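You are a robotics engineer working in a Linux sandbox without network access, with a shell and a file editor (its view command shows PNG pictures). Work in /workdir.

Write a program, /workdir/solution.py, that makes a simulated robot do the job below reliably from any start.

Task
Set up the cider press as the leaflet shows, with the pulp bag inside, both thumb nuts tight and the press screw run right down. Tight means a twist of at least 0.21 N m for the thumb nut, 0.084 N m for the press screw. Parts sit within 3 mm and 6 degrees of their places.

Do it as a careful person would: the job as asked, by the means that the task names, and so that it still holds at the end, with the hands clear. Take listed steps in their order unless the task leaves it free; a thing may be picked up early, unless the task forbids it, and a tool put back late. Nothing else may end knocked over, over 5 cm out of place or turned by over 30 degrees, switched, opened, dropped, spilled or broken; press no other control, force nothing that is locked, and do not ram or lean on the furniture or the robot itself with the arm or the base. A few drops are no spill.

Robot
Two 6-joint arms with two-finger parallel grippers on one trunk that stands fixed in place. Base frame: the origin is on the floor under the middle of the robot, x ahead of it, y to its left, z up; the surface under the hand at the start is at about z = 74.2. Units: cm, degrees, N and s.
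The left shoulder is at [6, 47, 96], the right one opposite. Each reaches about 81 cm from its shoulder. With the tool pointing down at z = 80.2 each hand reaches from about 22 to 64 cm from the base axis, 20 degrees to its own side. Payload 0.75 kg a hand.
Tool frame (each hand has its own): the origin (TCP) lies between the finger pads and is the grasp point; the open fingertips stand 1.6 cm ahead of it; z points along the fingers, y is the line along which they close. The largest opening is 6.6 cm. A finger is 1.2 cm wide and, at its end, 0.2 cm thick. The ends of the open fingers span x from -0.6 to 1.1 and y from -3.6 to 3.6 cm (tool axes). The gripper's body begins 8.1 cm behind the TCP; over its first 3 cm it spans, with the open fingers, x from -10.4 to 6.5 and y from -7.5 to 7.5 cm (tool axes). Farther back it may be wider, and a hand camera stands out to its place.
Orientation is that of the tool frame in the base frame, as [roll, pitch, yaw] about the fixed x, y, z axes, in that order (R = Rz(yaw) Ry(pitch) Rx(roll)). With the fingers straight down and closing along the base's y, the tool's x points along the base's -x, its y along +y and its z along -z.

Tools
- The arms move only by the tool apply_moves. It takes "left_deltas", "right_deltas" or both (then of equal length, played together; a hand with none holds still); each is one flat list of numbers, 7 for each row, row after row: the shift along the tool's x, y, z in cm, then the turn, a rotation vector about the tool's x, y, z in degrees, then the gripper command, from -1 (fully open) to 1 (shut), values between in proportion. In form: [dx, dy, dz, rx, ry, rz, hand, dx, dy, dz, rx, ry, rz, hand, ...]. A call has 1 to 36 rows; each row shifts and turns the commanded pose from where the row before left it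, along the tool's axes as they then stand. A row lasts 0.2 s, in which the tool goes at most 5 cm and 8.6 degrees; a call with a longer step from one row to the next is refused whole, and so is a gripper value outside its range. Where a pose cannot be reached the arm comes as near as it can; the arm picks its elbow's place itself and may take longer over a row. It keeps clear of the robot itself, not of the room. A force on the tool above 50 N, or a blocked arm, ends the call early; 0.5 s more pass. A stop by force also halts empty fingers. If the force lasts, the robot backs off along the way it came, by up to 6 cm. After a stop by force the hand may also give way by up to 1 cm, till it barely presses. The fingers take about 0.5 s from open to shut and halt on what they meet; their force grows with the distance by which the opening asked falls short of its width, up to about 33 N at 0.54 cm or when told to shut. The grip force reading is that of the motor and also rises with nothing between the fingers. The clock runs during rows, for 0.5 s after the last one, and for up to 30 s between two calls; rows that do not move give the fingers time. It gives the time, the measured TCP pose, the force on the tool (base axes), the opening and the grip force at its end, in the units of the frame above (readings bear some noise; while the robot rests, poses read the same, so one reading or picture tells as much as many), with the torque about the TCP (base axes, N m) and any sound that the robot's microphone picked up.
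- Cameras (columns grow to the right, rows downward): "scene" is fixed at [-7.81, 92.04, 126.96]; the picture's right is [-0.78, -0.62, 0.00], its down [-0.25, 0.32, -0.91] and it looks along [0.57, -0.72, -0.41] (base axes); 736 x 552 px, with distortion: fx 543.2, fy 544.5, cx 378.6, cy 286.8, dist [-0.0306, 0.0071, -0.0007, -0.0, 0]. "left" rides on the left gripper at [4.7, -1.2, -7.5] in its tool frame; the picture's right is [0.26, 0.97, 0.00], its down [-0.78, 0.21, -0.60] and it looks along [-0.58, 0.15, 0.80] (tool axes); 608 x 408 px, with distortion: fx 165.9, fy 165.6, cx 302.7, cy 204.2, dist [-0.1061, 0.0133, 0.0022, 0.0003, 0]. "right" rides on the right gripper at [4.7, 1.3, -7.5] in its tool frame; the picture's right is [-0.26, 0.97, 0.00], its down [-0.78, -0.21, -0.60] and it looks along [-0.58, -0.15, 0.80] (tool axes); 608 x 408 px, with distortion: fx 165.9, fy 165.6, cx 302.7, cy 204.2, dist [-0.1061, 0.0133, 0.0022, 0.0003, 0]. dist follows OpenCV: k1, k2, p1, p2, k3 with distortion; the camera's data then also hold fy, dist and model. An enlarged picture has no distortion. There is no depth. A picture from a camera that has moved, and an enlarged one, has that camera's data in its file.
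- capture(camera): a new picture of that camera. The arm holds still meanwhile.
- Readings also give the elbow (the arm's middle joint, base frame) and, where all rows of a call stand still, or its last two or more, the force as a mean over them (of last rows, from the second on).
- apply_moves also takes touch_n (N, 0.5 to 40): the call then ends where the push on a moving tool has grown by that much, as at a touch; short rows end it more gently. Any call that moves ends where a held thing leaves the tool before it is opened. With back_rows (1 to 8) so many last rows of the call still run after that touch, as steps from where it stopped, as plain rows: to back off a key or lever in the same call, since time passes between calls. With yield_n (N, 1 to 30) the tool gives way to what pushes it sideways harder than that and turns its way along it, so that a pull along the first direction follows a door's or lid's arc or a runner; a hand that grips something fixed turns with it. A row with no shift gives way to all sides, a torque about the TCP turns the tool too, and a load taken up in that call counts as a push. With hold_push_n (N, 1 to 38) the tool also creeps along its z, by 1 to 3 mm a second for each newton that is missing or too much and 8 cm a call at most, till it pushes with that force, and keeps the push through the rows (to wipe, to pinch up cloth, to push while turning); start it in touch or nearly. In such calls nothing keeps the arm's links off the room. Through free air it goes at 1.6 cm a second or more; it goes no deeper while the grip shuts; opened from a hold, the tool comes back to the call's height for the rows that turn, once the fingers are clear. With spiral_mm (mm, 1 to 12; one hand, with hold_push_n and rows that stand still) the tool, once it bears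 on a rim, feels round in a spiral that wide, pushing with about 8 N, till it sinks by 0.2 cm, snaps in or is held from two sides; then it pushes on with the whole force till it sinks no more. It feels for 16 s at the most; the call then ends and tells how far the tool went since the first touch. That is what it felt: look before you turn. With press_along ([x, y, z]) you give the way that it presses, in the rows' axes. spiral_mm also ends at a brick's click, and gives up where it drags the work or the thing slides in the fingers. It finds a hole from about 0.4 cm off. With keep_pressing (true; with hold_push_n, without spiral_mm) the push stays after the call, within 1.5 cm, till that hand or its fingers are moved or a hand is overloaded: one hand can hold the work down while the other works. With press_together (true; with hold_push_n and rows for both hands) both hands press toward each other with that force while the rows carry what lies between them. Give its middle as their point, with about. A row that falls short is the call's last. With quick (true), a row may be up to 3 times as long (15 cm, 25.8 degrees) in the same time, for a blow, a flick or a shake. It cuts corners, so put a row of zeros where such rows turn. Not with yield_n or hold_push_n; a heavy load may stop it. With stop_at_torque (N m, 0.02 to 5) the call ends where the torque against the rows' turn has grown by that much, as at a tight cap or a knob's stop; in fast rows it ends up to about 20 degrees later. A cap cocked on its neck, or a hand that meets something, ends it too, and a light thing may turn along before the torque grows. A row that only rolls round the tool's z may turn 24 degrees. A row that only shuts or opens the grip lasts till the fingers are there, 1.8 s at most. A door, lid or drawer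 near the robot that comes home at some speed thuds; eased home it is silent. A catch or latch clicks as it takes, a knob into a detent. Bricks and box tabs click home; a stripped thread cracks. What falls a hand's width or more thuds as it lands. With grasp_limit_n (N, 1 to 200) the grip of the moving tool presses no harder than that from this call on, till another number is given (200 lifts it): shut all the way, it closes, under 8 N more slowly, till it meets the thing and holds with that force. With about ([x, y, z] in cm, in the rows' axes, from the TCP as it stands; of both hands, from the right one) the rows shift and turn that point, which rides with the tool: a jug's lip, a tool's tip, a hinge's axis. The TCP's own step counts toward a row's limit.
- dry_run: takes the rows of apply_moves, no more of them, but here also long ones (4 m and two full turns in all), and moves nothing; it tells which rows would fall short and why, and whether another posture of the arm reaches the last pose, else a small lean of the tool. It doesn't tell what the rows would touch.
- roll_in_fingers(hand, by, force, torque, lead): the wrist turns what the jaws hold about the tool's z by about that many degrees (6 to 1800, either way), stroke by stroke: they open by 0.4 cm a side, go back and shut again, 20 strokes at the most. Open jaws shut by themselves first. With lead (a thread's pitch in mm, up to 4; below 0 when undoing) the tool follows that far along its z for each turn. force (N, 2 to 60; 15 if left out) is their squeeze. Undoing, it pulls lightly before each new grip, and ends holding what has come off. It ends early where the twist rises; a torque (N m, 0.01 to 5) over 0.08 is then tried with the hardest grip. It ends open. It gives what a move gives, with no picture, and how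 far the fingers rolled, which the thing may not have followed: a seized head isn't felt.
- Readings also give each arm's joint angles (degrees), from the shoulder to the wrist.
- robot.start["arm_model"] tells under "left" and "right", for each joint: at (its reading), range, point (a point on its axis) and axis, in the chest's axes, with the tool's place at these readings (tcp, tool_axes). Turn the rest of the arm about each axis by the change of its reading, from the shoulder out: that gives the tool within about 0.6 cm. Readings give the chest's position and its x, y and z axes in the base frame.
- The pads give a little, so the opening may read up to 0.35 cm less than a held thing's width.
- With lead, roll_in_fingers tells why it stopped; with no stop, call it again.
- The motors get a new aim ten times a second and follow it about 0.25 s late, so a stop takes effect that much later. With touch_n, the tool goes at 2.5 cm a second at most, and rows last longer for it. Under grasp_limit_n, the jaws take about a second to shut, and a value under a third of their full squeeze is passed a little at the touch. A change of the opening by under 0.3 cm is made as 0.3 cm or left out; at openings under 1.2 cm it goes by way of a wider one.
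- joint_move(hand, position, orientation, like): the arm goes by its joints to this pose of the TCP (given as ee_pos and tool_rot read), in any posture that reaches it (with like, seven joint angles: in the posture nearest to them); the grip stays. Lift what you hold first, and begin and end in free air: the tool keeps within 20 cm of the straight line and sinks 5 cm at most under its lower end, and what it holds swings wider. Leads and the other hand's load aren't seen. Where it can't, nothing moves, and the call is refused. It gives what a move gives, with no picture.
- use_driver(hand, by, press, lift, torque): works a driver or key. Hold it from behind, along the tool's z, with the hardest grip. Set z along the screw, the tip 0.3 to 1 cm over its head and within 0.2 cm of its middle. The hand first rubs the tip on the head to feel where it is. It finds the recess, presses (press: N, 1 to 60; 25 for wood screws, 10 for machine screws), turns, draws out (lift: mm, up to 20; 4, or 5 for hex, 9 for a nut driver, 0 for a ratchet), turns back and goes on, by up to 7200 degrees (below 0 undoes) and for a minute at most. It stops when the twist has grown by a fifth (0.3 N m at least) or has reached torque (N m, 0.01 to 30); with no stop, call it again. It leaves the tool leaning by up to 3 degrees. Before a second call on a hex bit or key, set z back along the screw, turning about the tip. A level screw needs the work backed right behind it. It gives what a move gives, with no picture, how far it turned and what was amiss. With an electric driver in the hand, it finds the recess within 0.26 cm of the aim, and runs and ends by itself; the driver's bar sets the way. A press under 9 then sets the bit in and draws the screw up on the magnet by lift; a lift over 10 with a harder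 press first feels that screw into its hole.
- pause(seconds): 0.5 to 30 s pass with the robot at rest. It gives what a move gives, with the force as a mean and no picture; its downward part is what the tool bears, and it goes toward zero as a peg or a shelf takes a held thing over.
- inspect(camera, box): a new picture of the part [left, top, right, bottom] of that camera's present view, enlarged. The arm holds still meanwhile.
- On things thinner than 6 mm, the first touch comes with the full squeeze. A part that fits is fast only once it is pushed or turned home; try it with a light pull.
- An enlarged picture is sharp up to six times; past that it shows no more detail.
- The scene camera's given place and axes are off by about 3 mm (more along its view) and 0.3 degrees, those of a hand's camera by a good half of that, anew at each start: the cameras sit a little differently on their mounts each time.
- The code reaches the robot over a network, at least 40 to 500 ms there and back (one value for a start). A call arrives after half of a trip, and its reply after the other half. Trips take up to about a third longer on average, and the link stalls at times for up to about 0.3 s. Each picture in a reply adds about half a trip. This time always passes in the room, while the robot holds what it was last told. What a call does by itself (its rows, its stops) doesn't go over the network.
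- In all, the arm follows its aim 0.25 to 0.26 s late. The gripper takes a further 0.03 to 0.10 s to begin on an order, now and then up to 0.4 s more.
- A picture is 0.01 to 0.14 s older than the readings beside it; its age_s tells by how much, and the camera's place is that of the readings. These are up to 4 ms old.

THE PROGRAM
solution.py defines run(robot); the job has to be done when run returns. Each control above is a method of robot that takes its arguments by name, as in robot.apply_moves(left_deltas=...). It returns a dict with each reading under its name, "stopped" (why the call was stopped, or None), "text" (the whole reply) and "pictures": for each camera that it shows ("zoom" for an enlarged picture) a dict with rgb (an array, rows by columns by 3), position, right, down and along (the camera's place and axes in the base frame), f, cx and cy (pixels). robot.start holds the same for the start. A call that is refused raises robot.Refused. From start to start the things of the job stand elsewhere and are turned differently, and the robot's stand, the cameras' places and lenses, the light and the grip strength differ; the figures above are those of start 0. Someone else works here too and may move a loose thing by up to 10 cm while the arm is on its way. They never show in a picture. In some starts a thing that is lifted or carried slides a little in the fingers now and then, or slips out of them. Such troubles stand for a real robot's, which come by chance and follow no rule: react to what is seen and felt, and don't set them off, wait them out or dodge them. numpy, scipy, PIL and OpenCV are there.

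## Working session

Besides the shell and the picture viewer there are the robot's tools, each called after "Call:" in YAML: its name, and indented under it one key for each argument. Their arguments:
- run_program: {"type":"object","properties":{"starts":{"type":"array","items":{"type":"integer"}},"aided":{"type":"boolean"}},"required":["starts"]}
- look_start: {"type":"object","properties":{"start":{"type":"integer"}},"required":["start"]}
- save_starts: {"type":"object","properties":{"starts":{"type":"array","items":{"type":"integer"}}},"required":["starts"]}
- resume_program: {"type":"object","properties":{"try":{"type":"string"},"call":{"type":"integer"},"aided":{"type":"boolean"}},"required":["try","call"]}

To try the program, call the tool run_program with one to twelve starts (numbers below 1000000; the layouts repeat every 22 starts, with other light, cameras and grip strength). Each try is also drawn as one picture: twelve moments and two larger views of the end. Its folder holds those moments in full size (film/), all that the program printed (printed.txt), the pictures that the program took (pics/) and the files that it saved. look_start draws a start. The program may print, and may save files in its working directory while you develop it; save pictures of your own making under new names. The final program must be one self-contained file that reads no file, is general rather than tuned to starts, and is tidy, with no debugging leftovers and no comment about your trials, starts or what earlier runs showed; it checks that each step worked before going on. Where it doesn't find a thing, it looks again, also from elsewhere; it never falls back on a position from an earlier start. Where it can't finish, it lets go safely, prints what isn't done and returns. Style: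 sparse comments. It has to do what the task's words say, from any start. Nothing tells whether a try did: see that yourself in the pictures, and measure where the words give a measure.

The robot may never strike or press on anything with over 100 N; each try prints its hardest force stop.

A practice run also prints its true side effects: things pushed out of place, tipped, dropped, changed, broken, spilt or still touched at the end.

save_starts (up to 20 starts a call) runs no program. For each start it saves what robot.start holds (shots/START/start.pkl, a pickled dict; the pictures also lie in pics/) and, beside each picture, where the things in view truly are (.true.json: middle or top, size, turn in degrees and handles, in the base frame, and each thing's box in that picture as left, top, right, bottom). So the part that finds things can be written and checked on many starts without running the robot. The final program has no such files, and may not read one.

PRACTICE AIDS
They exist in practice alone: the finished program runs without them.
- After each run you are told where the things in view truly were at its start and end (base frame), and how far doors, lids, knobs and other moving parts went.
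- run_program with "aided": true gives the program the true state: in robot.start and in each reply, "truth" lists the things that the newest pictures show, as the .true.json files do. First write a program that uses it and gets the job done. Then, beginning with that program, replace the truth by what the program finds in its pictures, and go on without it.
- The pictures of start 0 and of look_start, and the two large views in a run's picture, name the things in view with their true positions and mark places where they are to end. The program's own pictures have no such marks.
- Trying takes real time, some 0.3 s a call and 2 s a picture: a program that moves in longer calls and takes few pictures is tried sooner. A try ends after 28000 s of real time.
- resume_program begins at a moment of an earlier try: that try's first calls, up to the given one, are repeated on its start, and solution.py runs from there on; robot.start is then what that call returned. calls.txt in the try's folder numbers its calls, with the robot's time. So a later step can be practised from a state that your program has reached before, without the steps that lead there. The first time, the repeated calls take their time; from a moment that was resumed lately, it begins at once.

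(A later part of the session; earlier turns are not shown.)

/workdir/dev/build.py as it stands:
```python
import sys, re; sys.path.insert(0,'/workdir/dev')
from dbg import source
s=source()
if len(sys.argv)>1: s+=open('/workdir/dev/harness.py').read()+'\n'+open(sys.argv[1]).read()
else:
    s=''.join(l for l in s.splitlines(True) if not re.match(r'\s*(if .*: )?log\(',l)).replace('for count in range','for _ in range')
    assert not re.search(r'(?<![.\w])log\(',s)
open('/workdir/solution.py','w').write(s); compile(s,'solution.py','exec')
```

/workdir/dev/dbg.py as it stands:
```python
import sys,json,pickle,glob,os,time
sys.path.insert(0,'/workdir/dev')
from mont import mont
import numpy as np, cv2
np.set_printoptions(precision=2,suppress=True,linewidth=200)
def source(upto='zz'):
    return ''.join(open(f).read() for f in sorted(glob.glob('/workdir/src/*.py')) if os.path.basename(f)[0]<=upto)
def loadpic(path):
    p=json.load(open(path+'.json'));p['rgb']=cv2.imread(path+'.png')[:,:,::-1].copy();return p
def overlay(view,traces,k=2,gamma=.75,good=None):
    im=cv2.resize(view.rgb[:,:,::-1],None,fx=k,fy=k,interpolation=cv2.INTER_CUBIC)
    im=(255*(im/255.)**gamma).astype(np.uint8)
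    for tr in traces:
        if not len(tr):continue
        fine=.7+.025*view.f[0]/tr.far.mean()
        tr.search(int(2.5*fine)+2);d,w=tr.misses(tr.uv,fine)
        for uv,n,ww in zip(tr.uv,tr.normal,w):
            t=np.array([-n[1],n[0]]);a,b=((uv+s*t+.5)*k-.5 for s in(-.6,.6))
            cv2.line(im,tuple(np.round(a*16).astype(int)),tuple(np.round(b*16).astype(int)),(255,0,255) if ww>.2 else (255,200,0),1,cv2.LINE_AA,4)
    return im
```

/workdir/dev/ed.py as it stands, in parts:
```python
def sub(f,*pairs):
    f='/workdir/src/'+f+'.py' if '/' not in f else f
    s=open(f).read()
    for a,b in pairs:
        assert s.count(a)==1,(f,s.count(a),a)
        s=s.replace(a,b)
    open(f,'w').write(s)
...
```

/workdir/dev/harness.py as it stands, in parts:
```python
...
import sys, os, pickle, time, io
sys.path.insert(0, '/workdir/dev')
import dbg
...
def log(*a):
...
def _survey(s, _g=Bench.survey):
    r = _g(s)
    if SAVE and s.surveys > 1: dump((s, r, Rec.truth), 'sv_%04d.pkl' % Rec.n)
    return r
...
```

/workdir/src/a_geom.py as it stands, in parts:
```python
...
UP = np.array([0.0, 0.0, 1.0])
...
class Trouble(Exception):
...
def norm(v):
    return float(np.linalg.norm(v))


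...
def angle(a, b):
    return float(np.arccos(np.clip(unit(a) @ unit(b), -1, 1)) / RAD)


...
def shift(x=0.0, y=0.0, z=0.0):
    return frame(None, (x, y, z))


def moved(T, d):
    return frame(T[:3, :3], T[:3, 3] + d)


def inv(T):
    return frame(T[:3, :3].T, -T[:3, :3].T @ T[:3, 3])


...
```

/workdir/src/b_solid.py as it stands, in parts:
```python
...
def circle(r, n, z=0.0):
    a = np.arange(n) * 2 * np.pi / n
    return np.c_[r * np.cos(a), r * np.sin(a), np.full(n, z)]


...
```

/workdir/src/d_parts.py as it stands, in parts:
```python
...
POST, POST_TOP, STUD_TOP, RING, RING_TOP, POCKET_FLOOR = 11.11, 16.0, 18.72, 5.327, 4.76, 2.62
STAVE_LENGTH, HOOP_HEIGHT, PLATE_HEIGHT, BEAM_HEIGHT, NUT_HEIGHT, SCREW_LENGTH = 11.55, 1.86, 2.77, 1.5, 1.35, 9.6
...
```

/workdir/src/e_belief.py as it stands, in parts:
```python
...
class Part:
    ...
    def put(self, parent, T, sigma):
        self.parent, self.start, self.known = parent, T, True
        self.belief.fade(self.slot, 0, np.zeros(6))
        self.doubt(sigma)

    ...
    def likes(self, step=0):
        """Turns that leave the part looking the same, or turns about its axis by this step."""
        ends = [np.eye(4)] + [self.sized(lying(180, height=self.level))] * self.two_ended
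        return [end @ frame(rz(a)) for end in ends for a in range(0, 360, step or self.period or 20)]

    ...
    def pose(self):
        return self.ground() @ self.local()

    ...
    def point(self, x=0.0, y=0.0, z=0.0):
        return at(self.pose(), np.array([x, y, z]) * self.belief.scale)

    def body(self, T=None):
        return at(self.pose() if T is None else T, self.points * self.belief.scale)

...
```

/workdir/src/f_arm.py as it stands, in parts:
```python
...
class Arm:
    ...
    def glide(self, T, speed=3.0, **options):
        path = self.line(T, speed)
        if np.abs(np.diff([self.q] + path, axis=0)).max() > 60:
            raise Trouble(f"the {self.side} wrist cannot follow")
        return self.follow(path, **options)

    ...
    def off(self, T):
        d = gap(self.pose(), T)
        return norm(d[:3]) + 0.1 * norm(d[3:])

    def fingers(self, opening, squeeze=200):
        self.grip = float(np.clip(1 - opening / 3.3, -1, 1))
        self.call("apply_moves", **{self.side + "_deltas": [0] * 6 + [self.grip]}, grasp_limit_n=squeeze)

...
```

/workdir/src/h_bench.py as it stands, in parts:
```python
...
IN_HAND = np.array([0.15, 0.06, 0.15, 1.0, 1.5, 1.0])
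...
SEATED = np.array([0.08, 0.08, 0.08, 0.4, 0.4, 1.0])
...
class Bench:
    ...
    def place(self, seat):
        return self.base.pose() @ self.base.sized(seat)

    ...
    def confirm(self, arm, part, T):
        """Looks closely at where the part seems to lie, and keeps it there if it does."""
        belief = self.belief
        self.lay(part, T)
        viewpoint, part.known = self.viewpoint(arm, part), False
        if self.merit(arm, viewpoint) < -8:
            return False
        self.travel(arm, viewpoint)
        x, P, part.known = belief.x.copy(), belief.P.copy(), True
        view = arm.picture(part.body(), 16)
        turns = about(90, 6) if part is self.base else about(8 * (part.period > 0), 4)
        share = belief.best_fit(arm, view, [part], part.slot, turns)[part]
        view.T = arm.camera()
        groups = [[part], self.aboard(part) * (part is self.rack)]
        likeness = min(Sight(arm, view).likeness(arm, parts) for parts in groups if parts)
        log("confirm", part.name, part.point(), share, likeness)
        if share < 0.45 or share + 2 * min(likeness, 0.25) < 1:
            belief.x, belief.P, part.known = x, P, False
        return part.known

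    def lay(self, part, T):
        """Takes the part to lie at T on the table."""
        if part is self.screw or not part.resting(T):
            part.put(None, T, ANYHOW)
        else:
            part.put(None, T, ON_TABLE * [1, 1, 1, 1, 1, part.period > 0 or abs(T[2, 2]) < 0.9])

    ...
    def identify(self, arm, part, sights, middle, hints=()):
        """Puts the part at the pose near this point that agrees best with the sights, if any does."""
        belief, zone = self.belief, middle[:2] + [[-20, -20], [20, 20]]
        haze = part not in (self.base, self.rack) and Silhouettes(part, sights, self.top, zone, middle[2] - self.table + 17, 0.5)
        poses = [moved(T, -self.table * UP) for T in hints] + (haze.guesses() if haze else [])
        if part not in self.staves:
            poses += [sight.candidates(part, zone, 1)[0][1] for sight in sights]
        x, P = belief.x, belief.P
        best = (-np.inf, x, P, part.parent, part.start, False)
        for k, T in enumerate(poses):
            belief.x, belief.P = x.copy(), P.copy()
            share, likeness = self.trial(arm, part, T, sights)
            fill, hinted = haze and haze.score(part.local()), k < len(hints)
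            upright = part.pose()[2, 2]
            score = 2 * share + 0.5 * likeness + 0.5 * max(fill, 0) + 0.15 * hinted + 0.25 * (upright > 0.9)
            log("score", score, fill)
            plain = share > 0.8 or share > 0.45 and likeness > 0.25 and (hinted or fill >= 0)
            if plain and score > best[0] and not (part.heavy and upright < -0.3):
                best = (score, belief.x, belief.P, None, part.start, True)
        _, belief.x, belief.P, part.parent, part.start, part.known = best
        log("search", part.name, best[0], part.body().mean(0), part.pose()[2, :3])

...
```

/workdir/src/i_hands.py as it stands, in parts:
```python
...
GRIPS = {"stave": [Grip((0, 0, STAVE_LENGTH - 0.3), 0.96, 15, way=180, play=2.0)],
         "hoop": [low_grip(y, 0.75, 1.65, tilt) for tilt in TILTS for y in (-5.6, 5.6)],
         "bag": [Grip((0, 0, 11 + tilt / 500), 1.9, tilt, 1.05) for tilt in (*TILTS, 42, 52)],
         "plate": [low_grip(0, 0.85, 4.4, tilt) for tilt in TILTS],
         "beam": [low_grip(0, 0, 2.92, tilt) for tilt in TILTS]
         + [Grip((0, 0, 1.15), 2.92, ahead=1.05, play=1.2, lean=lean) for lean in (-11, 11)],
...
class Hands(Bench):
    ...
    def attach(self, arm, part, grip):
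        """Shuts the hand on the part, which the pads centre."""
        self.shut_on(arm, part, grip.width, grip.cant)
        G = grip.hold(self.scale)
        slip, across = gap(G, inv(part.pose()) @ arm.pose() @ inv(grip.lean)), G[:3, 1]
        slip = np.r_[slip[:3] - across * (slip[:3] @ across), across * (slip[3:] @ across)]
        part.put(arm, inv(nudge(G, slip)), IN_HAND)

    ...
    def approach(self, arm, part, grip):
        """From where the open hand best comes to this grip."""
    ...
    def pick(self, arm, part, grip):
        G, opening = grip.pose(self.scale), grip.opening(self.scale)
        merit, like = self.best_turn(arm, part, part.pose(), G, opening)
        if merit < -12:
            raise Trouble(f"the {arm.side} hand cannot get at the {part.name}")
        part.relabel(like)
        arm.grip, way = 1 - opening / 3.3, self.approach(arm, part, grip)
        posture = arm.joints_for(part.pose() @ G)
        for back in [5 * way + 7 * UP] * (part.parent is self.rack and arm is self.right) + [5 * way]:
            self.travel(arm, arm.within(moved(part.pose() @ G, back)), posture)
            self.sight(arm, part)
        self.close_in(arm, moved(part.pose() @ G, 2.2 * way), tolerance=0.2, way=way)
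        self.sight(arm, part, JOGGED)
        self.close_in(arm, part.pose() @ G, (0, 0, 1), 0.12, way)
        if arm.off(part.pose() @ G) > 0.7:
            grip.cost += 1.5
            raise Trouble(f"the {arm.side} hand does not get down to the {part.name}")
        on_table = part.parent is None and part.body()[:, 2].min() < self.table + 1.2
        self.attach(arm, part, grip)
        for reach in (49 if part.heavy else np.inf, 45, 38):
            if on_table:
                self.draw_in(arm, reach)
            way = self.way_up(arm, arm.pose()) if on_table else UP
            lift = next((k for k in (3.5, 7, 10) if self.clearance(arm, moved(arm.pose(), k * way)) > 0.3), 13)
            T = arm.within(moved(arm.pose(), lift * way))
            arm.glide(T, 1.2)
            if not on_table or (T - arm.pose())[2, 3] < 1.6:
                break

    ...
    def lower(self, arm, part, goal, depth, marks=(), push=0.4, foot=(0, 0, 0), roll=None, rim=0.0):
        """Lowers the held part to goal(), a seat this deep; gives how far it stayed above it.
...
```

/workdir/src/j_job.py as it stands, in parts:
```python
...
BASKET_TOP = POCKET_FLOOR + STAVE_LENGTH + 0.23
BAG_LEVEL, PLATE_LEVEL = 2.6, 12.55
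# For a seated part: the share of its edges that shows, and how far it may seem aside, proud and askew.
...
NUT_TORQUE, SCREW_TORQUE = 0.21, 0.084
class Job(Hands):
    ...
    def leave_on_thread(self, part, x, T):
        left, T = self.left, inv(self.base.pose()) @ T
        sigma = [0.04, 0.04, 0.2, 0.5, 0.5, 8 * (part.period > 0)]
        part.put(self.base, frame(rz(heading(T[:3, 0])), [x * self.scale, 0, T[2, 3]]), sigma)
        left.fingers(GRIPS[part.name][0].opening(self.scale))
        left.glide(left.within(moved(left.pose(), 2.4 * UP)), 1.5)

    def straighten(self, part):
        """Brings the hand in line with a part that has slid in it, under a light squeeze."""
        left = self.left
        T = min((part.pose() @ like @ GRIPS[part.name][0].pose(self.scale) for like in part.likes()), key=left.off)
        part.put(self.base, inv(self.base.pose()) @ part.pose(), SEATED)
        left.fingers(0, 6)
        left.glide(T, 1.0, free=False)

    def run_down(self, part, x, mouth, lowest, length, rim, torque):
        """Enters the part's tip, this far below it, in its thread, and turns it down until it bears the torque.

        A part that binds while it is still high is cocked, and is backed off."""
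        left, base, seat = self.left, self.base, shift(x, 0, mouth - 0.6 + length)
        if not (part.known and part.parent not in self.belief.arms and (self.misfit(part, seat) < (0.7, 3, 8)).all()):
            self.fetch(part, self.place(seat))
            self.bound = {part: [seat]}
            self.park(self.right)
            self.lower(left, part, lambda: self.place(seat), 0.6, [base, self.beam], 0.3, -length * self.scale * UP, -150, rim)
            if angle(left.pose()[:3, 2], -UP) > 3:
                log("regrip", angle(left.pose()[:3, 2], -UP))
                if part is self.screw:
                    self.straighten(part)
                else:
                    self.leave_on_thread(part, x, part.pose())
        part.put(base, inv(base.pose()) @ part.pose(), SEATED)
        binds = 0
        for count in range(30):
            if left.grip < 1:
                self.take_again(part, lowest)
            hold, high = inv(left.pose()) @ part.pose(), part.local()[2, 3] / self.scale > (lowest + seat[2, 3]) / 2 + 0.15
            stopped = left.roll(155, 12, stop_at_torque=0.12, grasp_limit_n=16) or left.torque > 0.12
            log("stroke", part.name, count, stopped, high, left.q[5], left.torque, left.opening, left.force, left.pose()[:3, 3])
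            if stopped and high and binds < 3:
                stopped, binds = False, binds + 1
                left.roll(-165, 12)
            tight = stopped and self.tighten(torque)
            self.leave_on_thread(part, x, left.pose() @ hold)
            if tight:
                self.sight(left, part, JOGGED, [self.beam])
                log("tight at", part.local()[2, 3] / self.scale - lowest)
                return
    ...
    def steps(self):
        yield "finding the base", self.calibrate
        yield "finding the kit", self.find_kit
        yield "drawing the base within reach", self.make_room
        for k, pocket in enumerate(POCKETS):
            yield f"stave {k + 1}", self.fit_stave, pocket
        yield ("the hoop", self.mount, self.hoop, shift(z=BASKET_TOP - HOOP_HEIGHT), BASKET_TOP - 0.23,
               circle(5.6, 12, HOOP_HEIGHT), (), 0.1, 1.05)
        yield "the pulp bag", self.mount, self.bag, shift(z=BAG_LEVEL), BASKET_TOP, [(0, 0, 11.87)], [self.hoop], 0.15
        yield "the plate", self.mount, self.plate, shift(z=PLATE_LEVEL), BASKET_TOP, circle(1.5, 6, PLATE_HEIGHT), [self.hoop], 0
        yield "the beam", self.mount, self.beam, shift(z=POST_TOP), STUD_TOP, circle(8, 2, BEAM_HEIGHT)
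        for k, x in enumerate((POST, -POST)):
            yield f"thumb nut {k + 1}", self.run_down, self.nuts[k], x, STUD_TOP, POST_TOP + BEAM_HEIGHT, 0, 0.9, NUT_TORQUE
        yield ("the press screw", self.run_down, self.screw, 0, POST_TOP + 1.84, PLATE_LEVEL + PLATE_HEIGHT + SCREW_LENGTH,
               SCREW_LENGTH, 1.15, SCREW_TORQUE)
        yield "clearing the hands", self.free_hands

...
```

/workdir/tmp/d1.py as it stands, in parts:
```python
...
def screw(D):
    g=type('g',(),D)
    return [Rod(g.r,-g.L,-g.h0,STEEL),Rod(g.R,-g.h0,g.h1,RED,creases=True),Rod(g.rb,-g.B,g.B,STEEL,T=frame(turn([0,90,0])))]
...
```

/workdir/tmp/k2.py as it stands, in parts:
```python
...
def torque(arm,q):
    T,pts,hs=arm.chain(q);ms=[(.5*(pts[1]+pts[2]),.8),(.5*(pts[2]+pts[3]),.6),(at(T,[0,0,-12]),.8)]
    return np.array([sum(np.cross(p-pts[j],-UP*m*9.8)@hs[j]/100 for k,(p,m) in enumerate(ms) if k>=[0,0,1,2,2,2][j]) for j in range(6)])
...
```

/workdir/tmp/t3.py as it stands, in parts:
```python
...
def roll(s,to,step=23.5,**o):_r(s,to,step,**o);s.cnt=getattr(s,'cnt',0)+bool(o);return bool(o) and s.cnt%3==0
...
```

View /workdir/tmp/a.png

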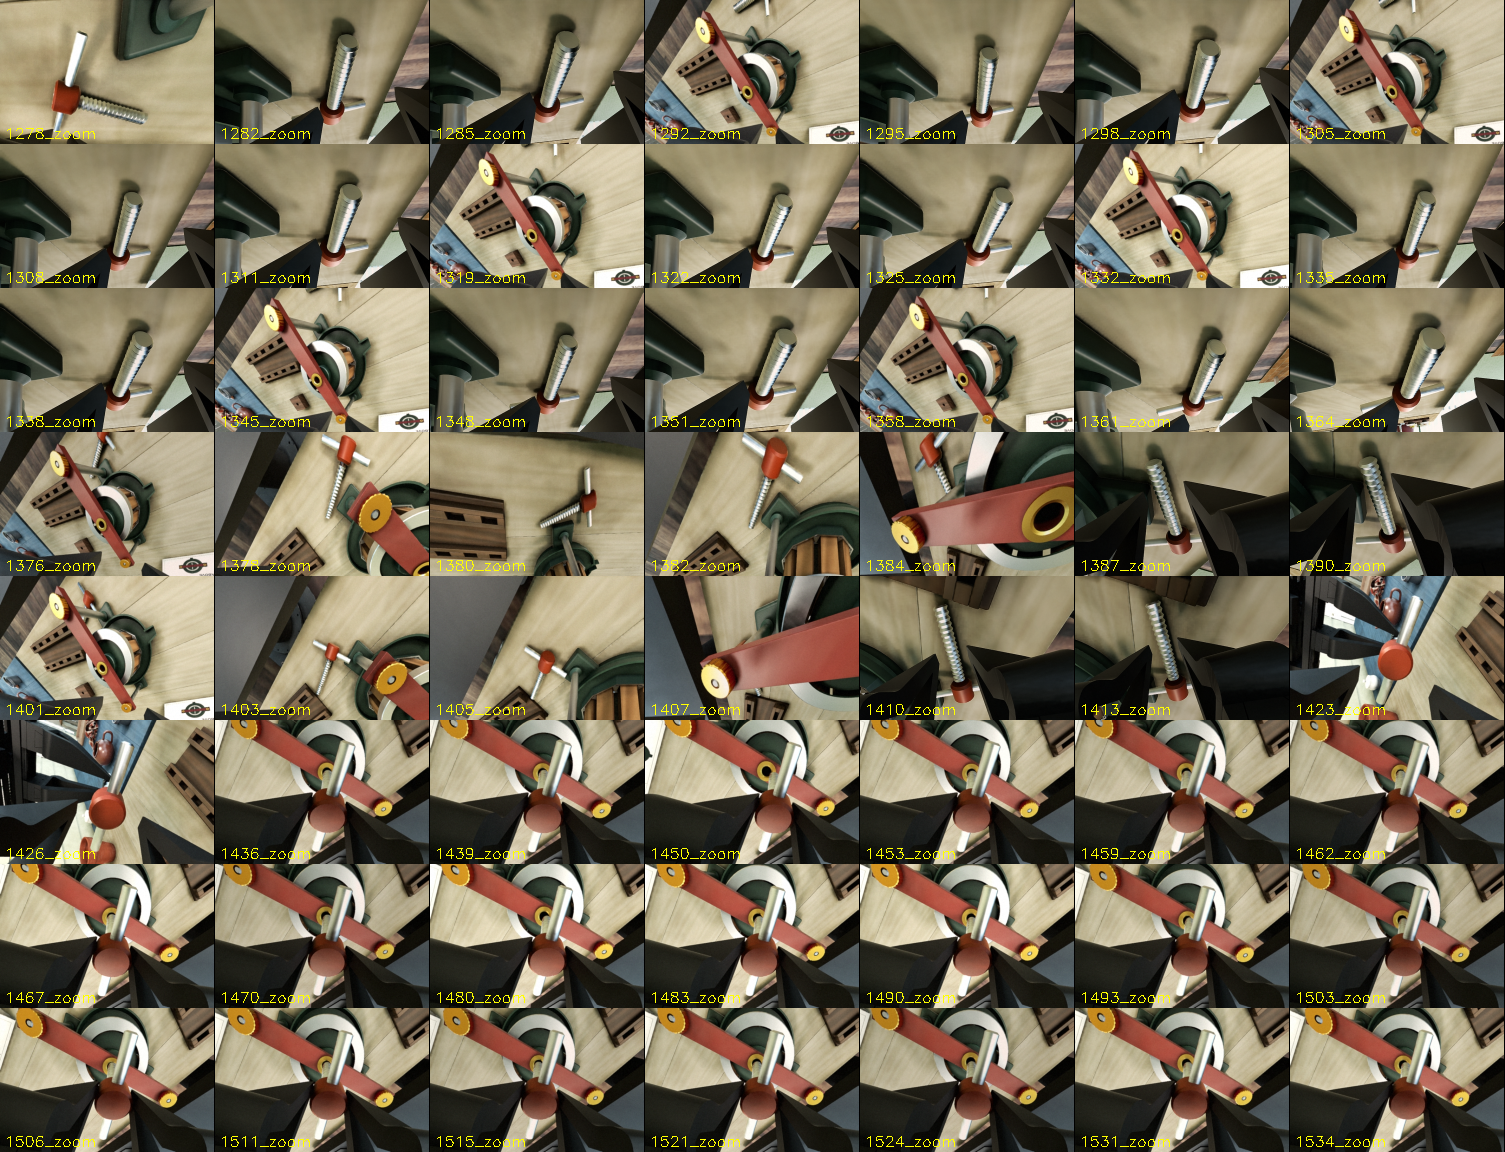

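```bash
cd /workdir && cat dev/ed.py; grep -h 'stroke .* True True' runs/02*/log.txt | cut -c1-120 | head; cat > tmp/e28.py <<'EOF'
import sys; sys.path.insert(0,'/workdir/dev')
from ed import *
sub('j_job',
('''    def straighten(self, part):
        """Brings the hand in line with a part that has slid in it, under a light squeeze."""
        left = self.left
        T = min((part.pose() @ like @ GRIPS[part.name][0].pose(self.scale) for like in part.likes()), key=left.off)
        part.put(self.base, inv(self.base.pose()) @ part.pose(), SEATED)
        left.fingers(0, 6)
        left.glide(T, 1.0, free=False)

    def run_down(self, part, x, mouth, lowest, length, rim, torque):
        """Enters the part's tip, this far below it, in its thread, and turns it down until it bears the torque.

        A part that binds while it is still high is cocked, and is backed off."""
        left, base, seat = self.left, self.base, shift(x, 0, mouth - 0.6 + length)
''','''    def straighten(self, part):
        """Brings the hand in line with a part that has slid in it, under a light squeeze."""
        left, T = self.left, part.pose()
        left.fingers(0, 6)
        left.glide(min((T @ like @ GRIPS[part.name][0].pose(self.scale) for like in part.likes()), key=left.off), 1.0, free=False)
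        part.put(left, inv(left.pose()) @ T, IN_HAND)

    def stroke(self):
        """Turns the wrist to its end under a light squeeze; tells whether the part has bound on the way."""
        return self.left.roll(155, 12, stop_at_torque=0.12, grasp_limit_n=16) or self.left.torque > 0.12

    def start_nut(self, nut, seat):
        self.lower(self.left, nut, lambda: self.place(seat), ENTRY, [self.base, self.beam], 0.3, roll=-150, rim=0.9)
        if angle(self.left.pose()[:3, 2], -UP) > 3:
            self.leave_on_thread(nut, seat[0, 3], nut.pose())

    def start_screw(self, screw, seat):
        """Sets the screw's tip in the bush and turns it, until a light pull shows that the thread has caught."""
        left, tip = self.left, -SCREW_LENGTH * self.scale * UP
        for aside in [0, 0, *circle(0.25, 4)]:
            self.lower(left, screw, lambda: moved(self.place(seat), ENTRY * UP + aside), 0, [self.base, self.beam], 0.9, tip, -150)
            if angle(left.pose()[:3, 2], -UP) > 3:
                self.straighten(screw)
            if self.stroke():
                log("bound at start", left.q[5], left.torque)
                left.roll(-165, 12)
            T = left.pose()
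            left.glide(moved(T, UP), 0.5, free=False)
            log("tug", (left.pose() - T)[2, 3], left.force, screw.point()[2] - self.place(seat)[2, 3], left.opening)
            if (left.pose() - T)[2, 3] < 0.55:
                left.glide(T, 0.5, free=False)
                return self.leave_on_thread(screw, 0, screw.pose())
        raise Trouble("the screw does not catch")

    def run_down(self, part, start, x, mouth, lowest, torque):
        """Starts the part on its thread, at the height of the mouth, and turns it down until it bears the torque.

        A part that binds while it is still high is cocked, and is backed off."""
        left, base, seat = self.left, self.base, shift(x, 0, mouth - ENTRY)
'''),
('''            self.lower(left, part, lambda: self.place(seat), 0.6, [base, self.beam], 0.3, -length * self.scale * UP, -150, rim)
            if angle(left.pose()[:3, 2], -UP) > 3:
                log("regrip", angle(left.pose()[:3, 2], -UP))
                if part is self.screw:
                    self.straighten(part)
                else:
                    self.leave_on_thread(part, x, part.pose())
''','''            start(part, seat)
'''),
('''            stopped = left.roll(155, 12, stop_at_torque=0.12, grasp_limit_n=16) or left.torque > 0.12
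''','''            stopped = self.stroke()
'''),
('''self.run_down, self.nuts[k], x, STUD_TOP, POST_TOP + BEAM_HEIGHT, 0, 0.9, NUT_TORQUE
        yield ("the press screw", self.run_down, self.screw, 0, POST_TOP + 1.84, PLATE_LEVEL + PLATE_HEIGHT + SCREW_LENGTH,
               SCREW_LENGTH, 1.15, SCREW_TORQUE)
''','''self.run_down, self.nuts[k], self.start_nut, x, STUD_TOP, POST_TOP + BEAM_HEIGHT, NUT_TORQUE
        yield ("the press screw", self.run_down, self.screw, self.start_screw, 0, POST_TOP + 1.84 + SCREW_LENGTH,
               PLATE_LEVEL + PLATE_HEIGHT + SCREW_LENGTH, SCREW_TORQUE)
'''),
('BAG_LEVEL, PLATE_LEVEL = 2.6, 12.55','BAG_LEVEL, PLATE_LEVEL, ENTRY = 2.6, 12.55, 0.6'))
sub('i_hands',
('''        if arm.off(part.pose() @ G) > 0.7:
            grip.cost += 1.5
            raise Trouble(f"the {arm.side} hand does not get down to the {part.name}")
        on_table = part.parent is None and part.body()[:, 2].min() < self.table + 1.2
        self.attach(arm, part, grip)
''','''        on_table = part.parent is None and part.body()[:, 2].min() < self.table + 1.2
        try:
            if arm.off(part.pose() @ G) > 0.7:
                raise Trouble(f"the {arm.side} hand does not get down to the {part.name}")
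            self.attach(arm, part, grip)
        except Trouble:
            grip.cost += 1.5
            raise
'''),
('''        arm.grip, way = 1 - opening / 3.3, self.approach(arm, part, grip)
''','''        arm.grip, way = 1 - opening / 3.3, self.approach(arm, part, grip)
        log("pick", arm.side, part.name, np.round(grip.point, 2), "tilt", angle((part.pose() @ G)[:3, 2], -UP), "cant", grip.cant, "cost", grip.cost, merit)
'''))
sub('h_bench',
('''        if share < 0.45 or share + 2 * min(likeness, 0.25) < 1:
''','''        if share < 0.45 or share + 2 * min(likeness, 0.25) < 1 or self.mistaken(part):
'''),
('''    def lay(self, part, T):
''','''    def mistaken(self, part):
        """Whether the part has been put where another of its kind is."""
        return any(other.name == part.name and other is not part and norm((other.body() - part.body()).mean(0)) < 0.9
                   for other in self.belief.known)

    def lay(self, part, T):
'''),
('''            if plain and score > best[0] and not (part.heavy and upright < -0.3):
''','''            if plain and score > best[0] and not (part.heavy and upright < -0.3 or self.mistaken(part)):
'''))
EOF
python3 tmp/e28.py && sed -i 's/if SAVE and s.surveys > 1: dump/if SAVE: dump/' dev/harness.py && cat > dev/m_b.py <<'EOF'
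N=int(os.getcwd().split('start')[-1].split('_')[0]) if 'start' in os.getcwd() else -1
TRIES=12
_ss = Job.start_screw
def _start_screw(s, screw, seat):
    s.cyc = getattr(s, 'cyc', 0) + 1; left = s.left
    if s.cyc == 1:
        s.lower(left, screw, lambda: moved(s.place(seat @ shift(x=2.2)), 0.26 * UP), 0, [s.base, s.beam], 0.9, -SCREW_LENGTH * s.scale * UP, -150)
        b = s.stroke(); T = left.pose(); left.glide(moved(T, UP), 0.5, free=False)
        log("tug MISS", (left.pose() - T)[2, 3], left.force, b); left.fingers(0)
    if s.cyc < 3: raise Trouble('test')
    return _ss(s, screw, seat)
Job.start_screw = _start_screw
EOF
python3 dev/build.py dev/m_b.py && cat tmp/t3.py | head -40; df -h /workdir | tail -1
```

```text
def sub(f,*pairs):
    f='/workdir/src/'+f+'.py' if '/' not in f else f
    s=open(f).read()
    for a,b in pairs:
        assert s.count(a)==1,(f,s.count(a),a)
        s=s.replace(a,b)
    open(f,'w').write(s)
def span(f,a,b,new):
    f='/workdir/src/'+f+'.py' if '/' not in f else f
    s=open(f).read();i=s.index(a);j=s.index(b,i+1) if b else len(s)
    open(f,'w').write(s[:i]+new+s[j:])
exec(open('/workdir/dev/fake.py').read())
import traceback
_r=Arm.roll
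def roll(s,to,step=23.5,**o):_r(s,to,step,**o);s.cnt=getattr(s,'cnt',0)+bool(o);return bool(o) and s.cnt%3==0
Arm.roll=roll
for n in map(int,sys.argv[1:]):
    J,F=kit(n);LOG.clear();t0=time.time()
    J.tighten=lambda t:True
    for name,(_,f,*a) in list(zip(NAMES,J.steps()))[2:]:
        Rec.stage=name
        try:f(*a)
        except Trouble as e:print('TROUBLE',name,e,[x.name for x in traceback.extract_tb(e.__traceback__)][1:],why(e));break
        if name=='tow':cv2.imwrite(f'/workdir/tmp/c{n:02d}.png',chart(J,3,title=str(n)));print(n,'tow t %.0f cpu %.0f'%(F.t,time.time()-t0),[l[1] for l in LOG if l[0]=='grip'])
    print(n,'t %.0f cpu %.0f flips %d'%(F.t,time.time()-t0,getattr(F,'flips',0)),' '.join('%s%s%.0f%s'%(l[1][:2],l[2][0].upper(),-l[3],'*'*l[4]) for l in LOG if l[0]=='fetch'),[round(l[1],2) for l in LOG if l[0]=='tight way'],flush=True)
/dev/vda        252G   14G   68G  17% /
```

Call:
run_program:
  starts: [12,13,15,18,36,38,39,41]
  aided: true

```text
start 12: the program ran to its end; ended at 1968 s after 1135 calls; force stops 0; side effects: none; picture: runs/028_start12/film.png
truly, at the start (base frame, cm): press base middle [47.8, 4.0, 83.0], turned -90.0 degrees; oak stave middle [33.2, -23.4, 80.3], turned -96.0 degrees; oak stave middle [32.6, -28.9, 80.3], turned -96.0 degrees; oak stave middle [32.1, -34.4, 80.3], turned -96.0 degrees; oak stave middle [31.5, -39.9, 80.3], turned -96.0 degrees; oak stave middle [31.0, -45.4, 80.3], turned -96.0 degrees; oak stave middle [41.0, -24.2, 80.3], turned -96.0 degrees; oak stave middle [40.5, -29.7, 80.3], turned -96.0 degrees; oak stave middle [39.9, -35.2, 80.3], turned -96.0 degrees; oak stave middle [39.4, -40.6, 80.3], turned -96.0 degrees; oak stave middle [38.9, -46.1, 80.3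], turned -96.0 degrees; top hoop middle [45.9, 50.3, 74.3], turned -69.0 degrees; pulp bag middle [56.6, 30.2, 79.5], turned -19.0 degrees; pressing plate middle [41.1, 26.4, 74.8], turned -100.0 degrees; crossbeam middle [28.9, 34.5, 74.3], turned 98.0 degrees; thumb nut middle [33.0, 6.6, 74.1], turned 16.0 degrees
truly, at the end (base frame, cm): press base middle [39.2, 14.2, 83.0], turned -104.0 degrees; oak stave middle [34.9, 11.9, 81.9], turned -68.0 degrees; oak stave middle [36.5, 18.1, 81.9], turned 40.0 degrees; oak stave middle [42.9, 18.6, 81.9], turned -32.0 degrees; oak stave middle [45.3, 12.6, 81.9], turned -104.0 degrees; oak stave middle [40.3, 8.6, 81.9], turned -176.0 degrees; oak stave middle [37.1, 9.4, 81.9], turned -32.0 degrees; oak stave middle [34.7, 15.3, 81.9], turned 76.0 degrees; oak stave middle [39.6, 19.4, 81.9], turned 3.0 degrees; oak stave middle [45.0, 15.9, 81.9], turned -69.0 degrees; oak stave middle [43.5, 9.8, 81.9], turned -140.0 degrees; top hoop middle [39.9, 14.0, 87.1], turned -136.0 degrees; pulp bag middle [40.1, 13.8, 82.0], turned -43.0 degrees; pressing plate middle [40.0, 14.0, 87.6], turned -120.0 degrees; crossbeam middle [40.1, 14.0, 90.5], turned 76.0 degrees; thumb nut middle [37.2, 3.0, 91.8], turned 76.0 degrees
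test.
test.

start 13: the program ran to its end; ended at 2495 s after 1235 calls; force stops 0; side effects: none; picture: runs/028_start13/film.png
truly, at the start (base frame, cm): press base middle [50.3, 21.5, 84.7], turned -177.0 degrees; oak stave middle [29.3, 3.1, 81.9], turned -93.0 degrees; oak stave middle [28.9, -2.7, 81.9], turned -93.0 degrees; oak stave middle [28.6, -8.5, 81.9], turned -93.0 degrees; oak stave middle [28.3, -14.3, 81.9], turned -93.0 degrees; oak stave middle [28.0, -20.1, 81.9], turned -93.0 degrees; oak stave middle [37.5, 2.6, 81.9], turned -93.0 degrees; oak stave middle [37.2, -3.2, 81.9], turned -93.0 degrees; oak stave middle [36.9, -9.0, 81.9], turned -93.0 degrees; oak stave middle [36.5, -14.7, 81.9], turned -93.0 degrees; oak stave middle [36.2, -20.5, 81.9], turned -93.0 degrees; top hoop middle [51.9, 66.7, 75.7], turned -51.0 degrees; pulp bag middle [53.5, 42.5, 81.1], turned -119.0 degrees; pressing plate middle [38.2, 42.2, 76.1], turned -53.0 degrees; crossbeam middle [24.3, 45.6, 75.7], turned -102.0 degrees; thumb nut middle [29.3, 25.9, 75.4], turned 46.0 degrees
truly, at the end (base frame, cm): press base middle [42.8, 23.4, 84.7], turned -163.0 degrees; oak stave middle [47.6, 19.1, 83.6], turned -127.0 degrees; oak stave middle [41.2, 17.3, 83.6], turned -20.0 degrees; oak stave middle [37.4, 22.7, 83.6], turned 89.0 degrees; oak stave middle [41.4, 28.1, 83.6], turned 16.0 degrees; oak stave middle [47.7, 25.8, 83.6], turned -55.0 degrees; oak stave middle [48.8, 22.5, 83.6], turned -91.0 degrees; oak stave middle [44.7, 17.2, 83.6], turned -164.0 degrees; oak stave middle [38.4, 19.4, 83.6], turned -55.0 degrees; oak stave middle [38.5, 26.1, 83.6], turned 53.0 degrees; oak stave middle [45.0, 28.0,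 83.6], turned -19.0 degrees; top hoop middle [43.1, 22.6, 89.1], turned -119.0 degrees; pulp bag middle [43.3, 22.6, 83.7], turned -141.0 degrees; pressing plate middle [43.1, 22.6, 89.6], turned -76.0 degrees; crossbeam middle [43.2, 22.6, 92.6], turned -163.0 degrees; thumb nut middle [54.5, 26.1, 94.0], turned -109.0 degrees
the nut is not where it was.
test.
test.
the screw slipped from the right hand.

start 15: the program ran to its end; ended at 2298 s after 1157 calls; force stops 0; side effects: none; picture: runs/028_start15/film.png
truly, at the start (base frame, cm): press base middle [45.5, 11.9, 84.2], turned -93.0 degrees; oak stave middle [28.1, -5.3, 81.6], turned -95.0 degrees; oak stave middle [27.6, -10.6, 81.6], turned -95.0 degrees; oak stave middle [27.1, -15.9, 81.6], turned -95.0 degrees; oak stave middle [26.6, -21.2, 81.6], turned -95.0 degrees; oak stave middle [26.1, -26.5, 81.6], turned -95.0 degrees; oak stave middle [35.7, -6.0, 81.6], turned -95.0 degrees; oak stave middle [35.2, -11.3, 81.6], turned -95.0 degrees; oak stave middle [34.7, -16.6, 81.6], turned -95.0 degrees; oak stave middle [34.2, -21.9, 81.6], turned -95.0 degrees; oak stave middle [33.7, -27.2, 81.6], turned -95.0 degrees; top hoop middle [53.2, 47.4, 75.9], turned 25.0 degrees; pulp bag middle [49.8, 31.8, 80.8], turned -77.0 degrees; pressing plate middle [35.5, 45.4, 76.3], turned 64.0 degrees; crossbeam middle [24.3, 37.5, 75.9], turned -85.0 degrees; thumb nut middle [24.3, 13.6, 75.6], turned -75.0 degrees
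truly, at the end (base frame, cm): press base middle [33.5, 12.8, 84.2], turned -92.0 degrees; oak stave middle [29.9, 9.7, 83.1], turned -56.0 degrees; oak stave middle [30.1, 16.0, 83.1], turned 52.0 degrees; oak stave middle [36.1, 17.7, 83.1], turned -20.0 degrees; oak stave middle [39.5, 12.6, 83.1], turned -92.0 degrees; oak stave middle [35.7, 7.7, 83.1], turned -164.0 degrees; oak stave middle [32.5, 7.8, 83.1], turned 160.0 degrees; oak stave middle [29.0, 12.9, 83.1], turned 88.0 degrees; oak stave middle [32.8, 17.8, 83.1], turned 16.0 degrees; oak stave middle [38.6, 15.6, 83.2], turned -56.0 degrees; oak stave middle [38.4, 9.5, 83.1], turned -128.0 degrees; top hoop middle [34.2, 12.8, 88.3], turned -8.0 degrees; pulp bag middle [34.3, 12.7, 83.3], turned -111.0 degrees; pressing plate middle [34.2, 12.7, 88.7], turned 13.0 degrees; crossbeam middle [34.3, 12.7, 91.5], turned -92.0 degrees; thumb nut middle [34.6, 23.7, 92.8], turned -57.0 degrees
the bag is not to be found.
test.
test.

start 18: the simulator could not run this start; take another

start 36: the program ran to its end; ended at 2877 s after 1329 calls; force stops 0; side effects: none; picture: runs/028_start36/film.png
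truly, at the start (base frame, cm): press base middle [57.2, -8.7, 83.2], turned -87.0 degrees; oak stave middle [31.0, -29.1, 80.7], turned -70.0 degrees; oak stave middle [32.8, -34.1, 80.7], turned -70.0 degrees; oak stave middle [34.6, -39.0, 80.7], turned -70.0 degrees; oak stave middle [36.5, -43.9, 80.7], turned -70.0 degrees; oak stave middle [38.3, -48.9, 80.7], turned -70.0 degrees; oak stave middle [38.0, -26.5, 80.7], turned -70.0 degrees; oak stave middle [39.8, -31.4, 80.7], turned -70.0 degrees; oak stave middle [41.7, -36.4, 80.7], turned -70.0 degrees; oak stave middle [43.5, -41.3, 80.7], turned -70.0 degrees; oak stave middle [45.4, -46.2, 80.7], turned -70.0 degrees; top hoop middle [49.5, 34.6, 75.0], turned 18.0 degrees; pulp bag middle [53.5, 14.6, 79.9], turned -54.0 degrees; pressing plate middle [37.9, 3.4, 75.4], turned -170.0 degrees; crossbeam middle [32.5, 29.5, 75.0], turned 122.0 degrees; thumb nut middle [41.1, -12.2, 74.8], turned -72.0 degrees
truly, at the end (base frame, cm): press base middle [41.4, 15.2, 83.2], turned -100.0 degrees; oak stave middle [37.5, 12.7, 82.2], turned 116.0 degrees; oak stave middle [38.6, 18.7, 82.2], turned 44.0 degrees; oak stave middle [44.6, 19.6, 82.2], turned -28.0 degrees; oak stave middle [47.2, 14.1, 82.2], turned -101.0 degrees; oak stave middle [42.9, 9.9, 82.2], turned -172.0 degrees; oak stave middle [39.7, 10.4, 82.2], turned -28.0 degrees; oak stave middle [37.1, 15.9, 82.2], turned 80.0 degrees; oak stave middle [41.5, 20.2, 82.2], turned 8.0 degrees; oak stave middle [46.8, 17.3, 82.2], turned -64.0 degrees; oak stave middle [45.7, 11.3, 82.2], turned -136.0 degrees; top hoop middle [42.1, 15.1, 87.2], turned -31.0 degrees; pulp bag middle [42.1, 14.9, 82.3], turned -62.0 degrees; pressing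 plate middle [42.1, 15.0, 87.7], turned -147.0 degrees; crossbeam middle [42.2, 15.1, 90.4], turned -100.0 degrees; thumb nut middle [40.2, 4.4, 91.7], turned 76.0 degrees
the bag is not where it was.
the right hand does not get down to the screw.
test.
test.

start 38: the program ran to its end; ended at 2004 s after 1165 calls; force stops 4, the hardest at 55 N; side effects: none; picture: runs/028_start38/film.png
truly, at the start (base frame, cm): press base middle [59.8, 15.0, 83.3], turned 168.0 degrees; oak stave middle [29.9, 2.4, 80.6], turned -83.0 degrees; oak stave middle [30.6, -3.2, 80.6], turned -83.0 degrees; oak stave middle [31.2, -8.9, 80.6], turned -83.0 degrees; oak stave middle [31.9, -14.5, 80.6], turned -83.0 degrees; oak stave middle [32.6, -20.2, 80.6], turned -83.0 degrees; oak stave middle [38.0, 3.4, 80.6], turned -83.0 degrees; oak stave middle [38.7, -2.3, 80.6], turned -83.0 degrees; oak stave middle [39.3, -7.9, 80.6], turned -83.0 degrees; oak stave middle [40.0, -13.6, 80.6], turned -83.0 degrees; oak stave middle [40.6, -19.3, 80.6], turned -83.0 degrees; top hoop middle [48.4, 66.7, 74.4], turned -74.0 degrees; pulp bag middle [54.2, 45.8, 79.7], turned -111.0 degrees; pressing plate middle [41.7, 46.1, 74.9], turned 180.0 degrees; crossbeam middle [29.3, 49.0, 74.4], turned -99.0 degrees; thumb nut middle [25.7, 20.3, 74.2], turned -160.0 degrees
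truly, at the end (base frame, cm): press base middle [44.1, 22.5, 83.3], turned -157.0 degrees; oak stave middle [39.7, 24.6, 82.2], turned 59.0 degrees; oak stave middle [45.7, 27.2, 82.2], turned -13.0 degrees; oak stave middle [50.1, 22.2, 82.2], turned -85.0 degrees; oak stave middle [46.7, 16.6, 82.2], turned 23.0 degrees; oak stave middle [40.2, 18.0, 82.2], turned -49.0 degrees; oak stave middle [38.9, 21.2, 82.2], turned -85.0 degrees; oak stave middle [42.3, 26.9, 82.2], turned 22.0 degrees; oak stave middle [48.7, 25.4, 82.2], turned -49.0 degrees; oak stave middle [49.3, 18.8, 82.2], turned -121.0 degrees; oak stave middle [43.4, 16.4, 82.2], turned 167.0 degrees; top hoop middle [44.5, 21.8, 87.7], turned -135.0 degrees; pulp bag middle [44.6, 21.6, 82.4], turned -148.0 degrees; pressing plate middle [44.5, 21.9, 88.1], turned 144.0 degrees; crossbeam middle [44.4, 21.7, 91.1], turned 22.0 degrees; thumb nut middle [55.3, 26.3, 92.5], turned 131.0 degrees
test.
the left hand met something.
the left hand met something.
the left hand met something.
the screw is not where it was.
test.

start 39: the program ran to its end; ended at 2127 s after 1094 calls; force stops 0; side effects: none; picture: runs/028_start39/film.png
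truly, at the start (base frame, cm): press base middle [65.0, 10.1, 83.5], turned 79.0 degrees; oak stave middle [34.0, -3.0, 80.9], turned -103.0 degrees; oak stave middle [32.7, -8.3, 80.9], turned -103.0 degrees; oak stave middle [31.5, -13.5, 80.9], turned -103.0 degrees; oak stave middle [30.3, -18.8, 80.9], turned -103.0 degrees; oak stave middle [29.0, -24.1, 80.9], turned -103.0 degrees; oak stave middle [41.5, -4.8, 80.9], turned -103.0 degrees; oak stave middle [40.3, -10.0, 80.9], turned -103.0 degrees; oak stave middle [39.0, -15.3, 80.9], turned -103.0 degrees; oak stave middle [37.8, -20.6, 80.9], turned -103.0 degrees; oak stave middle [36.6, -25.9, 80.9], turned -103.0 degrees; top hoop middle [57.7, 58.5, 75.0], turned 24.0 degrees; pulp bag middle [66.7, 35.6, 80.1], turned 9.0 degrees; pressing plate middle [51.9, 33.5, 75.5], turned -5.0 degrees; crossbeam middle [39.5, 50.3, 75.0], turned 90.0 degrees; thumb nut middle [39.0, 20.1, 74.8], turned 89.0 degrees
truly, at the end (base frame, cm): press base middle [40.4, 15.2, 83.5], turned 81.0 degrees; oak stave middle [35.0, 12.9, 82.4], turned -63.0 degrees; oak stave middle [35.8, 19.1, 82.4], turned 45.0 degrees; oak stave middle [42.1, 20.1, 82.4], turned -27.0 degrees; oak stave middle [40.5, 10.1, 82.4], turned 9.0 degrees; oak stave middle [37.3, 10.6, 82.4], turned -27.0 degrees; oak stave middle [34.4, 16.1, 82.4], turned 81.0 degrees; oak stave middle [38.8, 20.6, 82.4], turned 9.0 degrees; oak stave middle [44.2, 17.7, 82.4], turned -63.0 degrees; oak stave middle [43.4, 11.6, 82.4], turned -135.0 degrees; top hoop middle [39.6, 15.4, 87.6], turned -34.0 degrees; pulp bag middle [39.8, 15.4, 82.6], turned -6.0 degrees; pressing plate middle [39.7, 15.3, 88.0], turned -24.0 degrees; crossbeam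 middle [39.8, 15.4, 90.9], turned -99.0 degrees; thumb nut middle [41.3, 26.4, 92.2], turned -174.0 degrees; thumb nut middle [38.0, 4.4, 92.2], turned 59.0 degrees
test.
test.

start 41: the program ran to its end; ended at 2191 s after 1276 calls; force stops 0; side effects: none; picture: runs/028_start41/film.png
truly, at the start (base frame, cm): press base middle [45.6, 6.5, 83.3], turned -90.0 degrees; oak stave middle [35.3, -18.5, 80.7], turned -91.0 degrees; oak stave middle [35.2, -23.8, 80.7], turned -91.0 degrees; oak stave middle [35.0, -29.1, 80.7], turned -91.0 degrees; oak stave middle [34.9, -34.5, 80.7], turned -91.0 degrees; oak stave middle [34.8, -39.8, 80.7], turned -91.0 degrees; oak stave middle [42.9, -18.7, 80.7], turned -91.0 degrees; oak stave middle [42.8, -24.0, 80.7], turned -91.0 degrees; oak stave middle [42.7, -29.3, 80.7], turned -91.0 degrees; oak stave middle [42.5, -34.7, 80.7], turned -91.0 degrees; oak stave middle [42.4, -40.0, 80.7], turned -91.0 degrees; top hoop middle [46.0, 52.5, 75.0], turned -17.0 degrees; pulp bag middle [58.9, 27.3, 79.9], turned -49.0 degrees; pressing plate middle [44.4, 34.0, 75.4], turned -147.0 degrees; crossbeam middle [27.9, 52.2, 75.0], turned -88.0 degrees; thumb nut middle [30.6, 24.3, 74.7], turned 150.0 degrees
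truly, at the end (base frame, cm): press base middle [36.0, 13.9, 83.3], turned -91.0 degrees; oak stave middle [32.5, 10.9, 82.2], turned -55.0 degrees; oak stave middle [32.5, 17.1, 82.2], turned 53.0 degrees; oak stave middle [38.4, 18.8, 82.3], turned -19.0 degrees; oak stave middle [42.0, 13.8, 82.2], turned -91.0 degrees; oak stave middle [38.3, 8.9, 82.2], turned -163.0 degrees; oak stave middle [35.1, 8.9, 82.2], turned -19.0 degrees; oak stave middle [31.5, 14.0, 82.2], turned 89.0 degrees; oak stave middle [35.2, 19.0, 82.2], turned 17.0 degrees; oak stave middle [41.1, 16.9, 82.2], turned -55.0 degrees; oak stave middle [41.0, 10.7, 82.2], turned -127.0 degrees; top hoop middle [36.8, 13.9, 87.3], turned -59.0 degrees; pulp bag middle [36.9, 14.0, 82.4], turned -79.0 degrees; pressing plate middle [36.8, 13.9, 87.8], turned 177.0 degrees; crossbeam middle [36.8, 13.9, 90.6], turned -91.0 degrees; thumb nut middle [36.9, 24.9, 91.9], turned 42.0 degrees
the nut is not where it was.
test.
test.
no clear way for the left arm.
```

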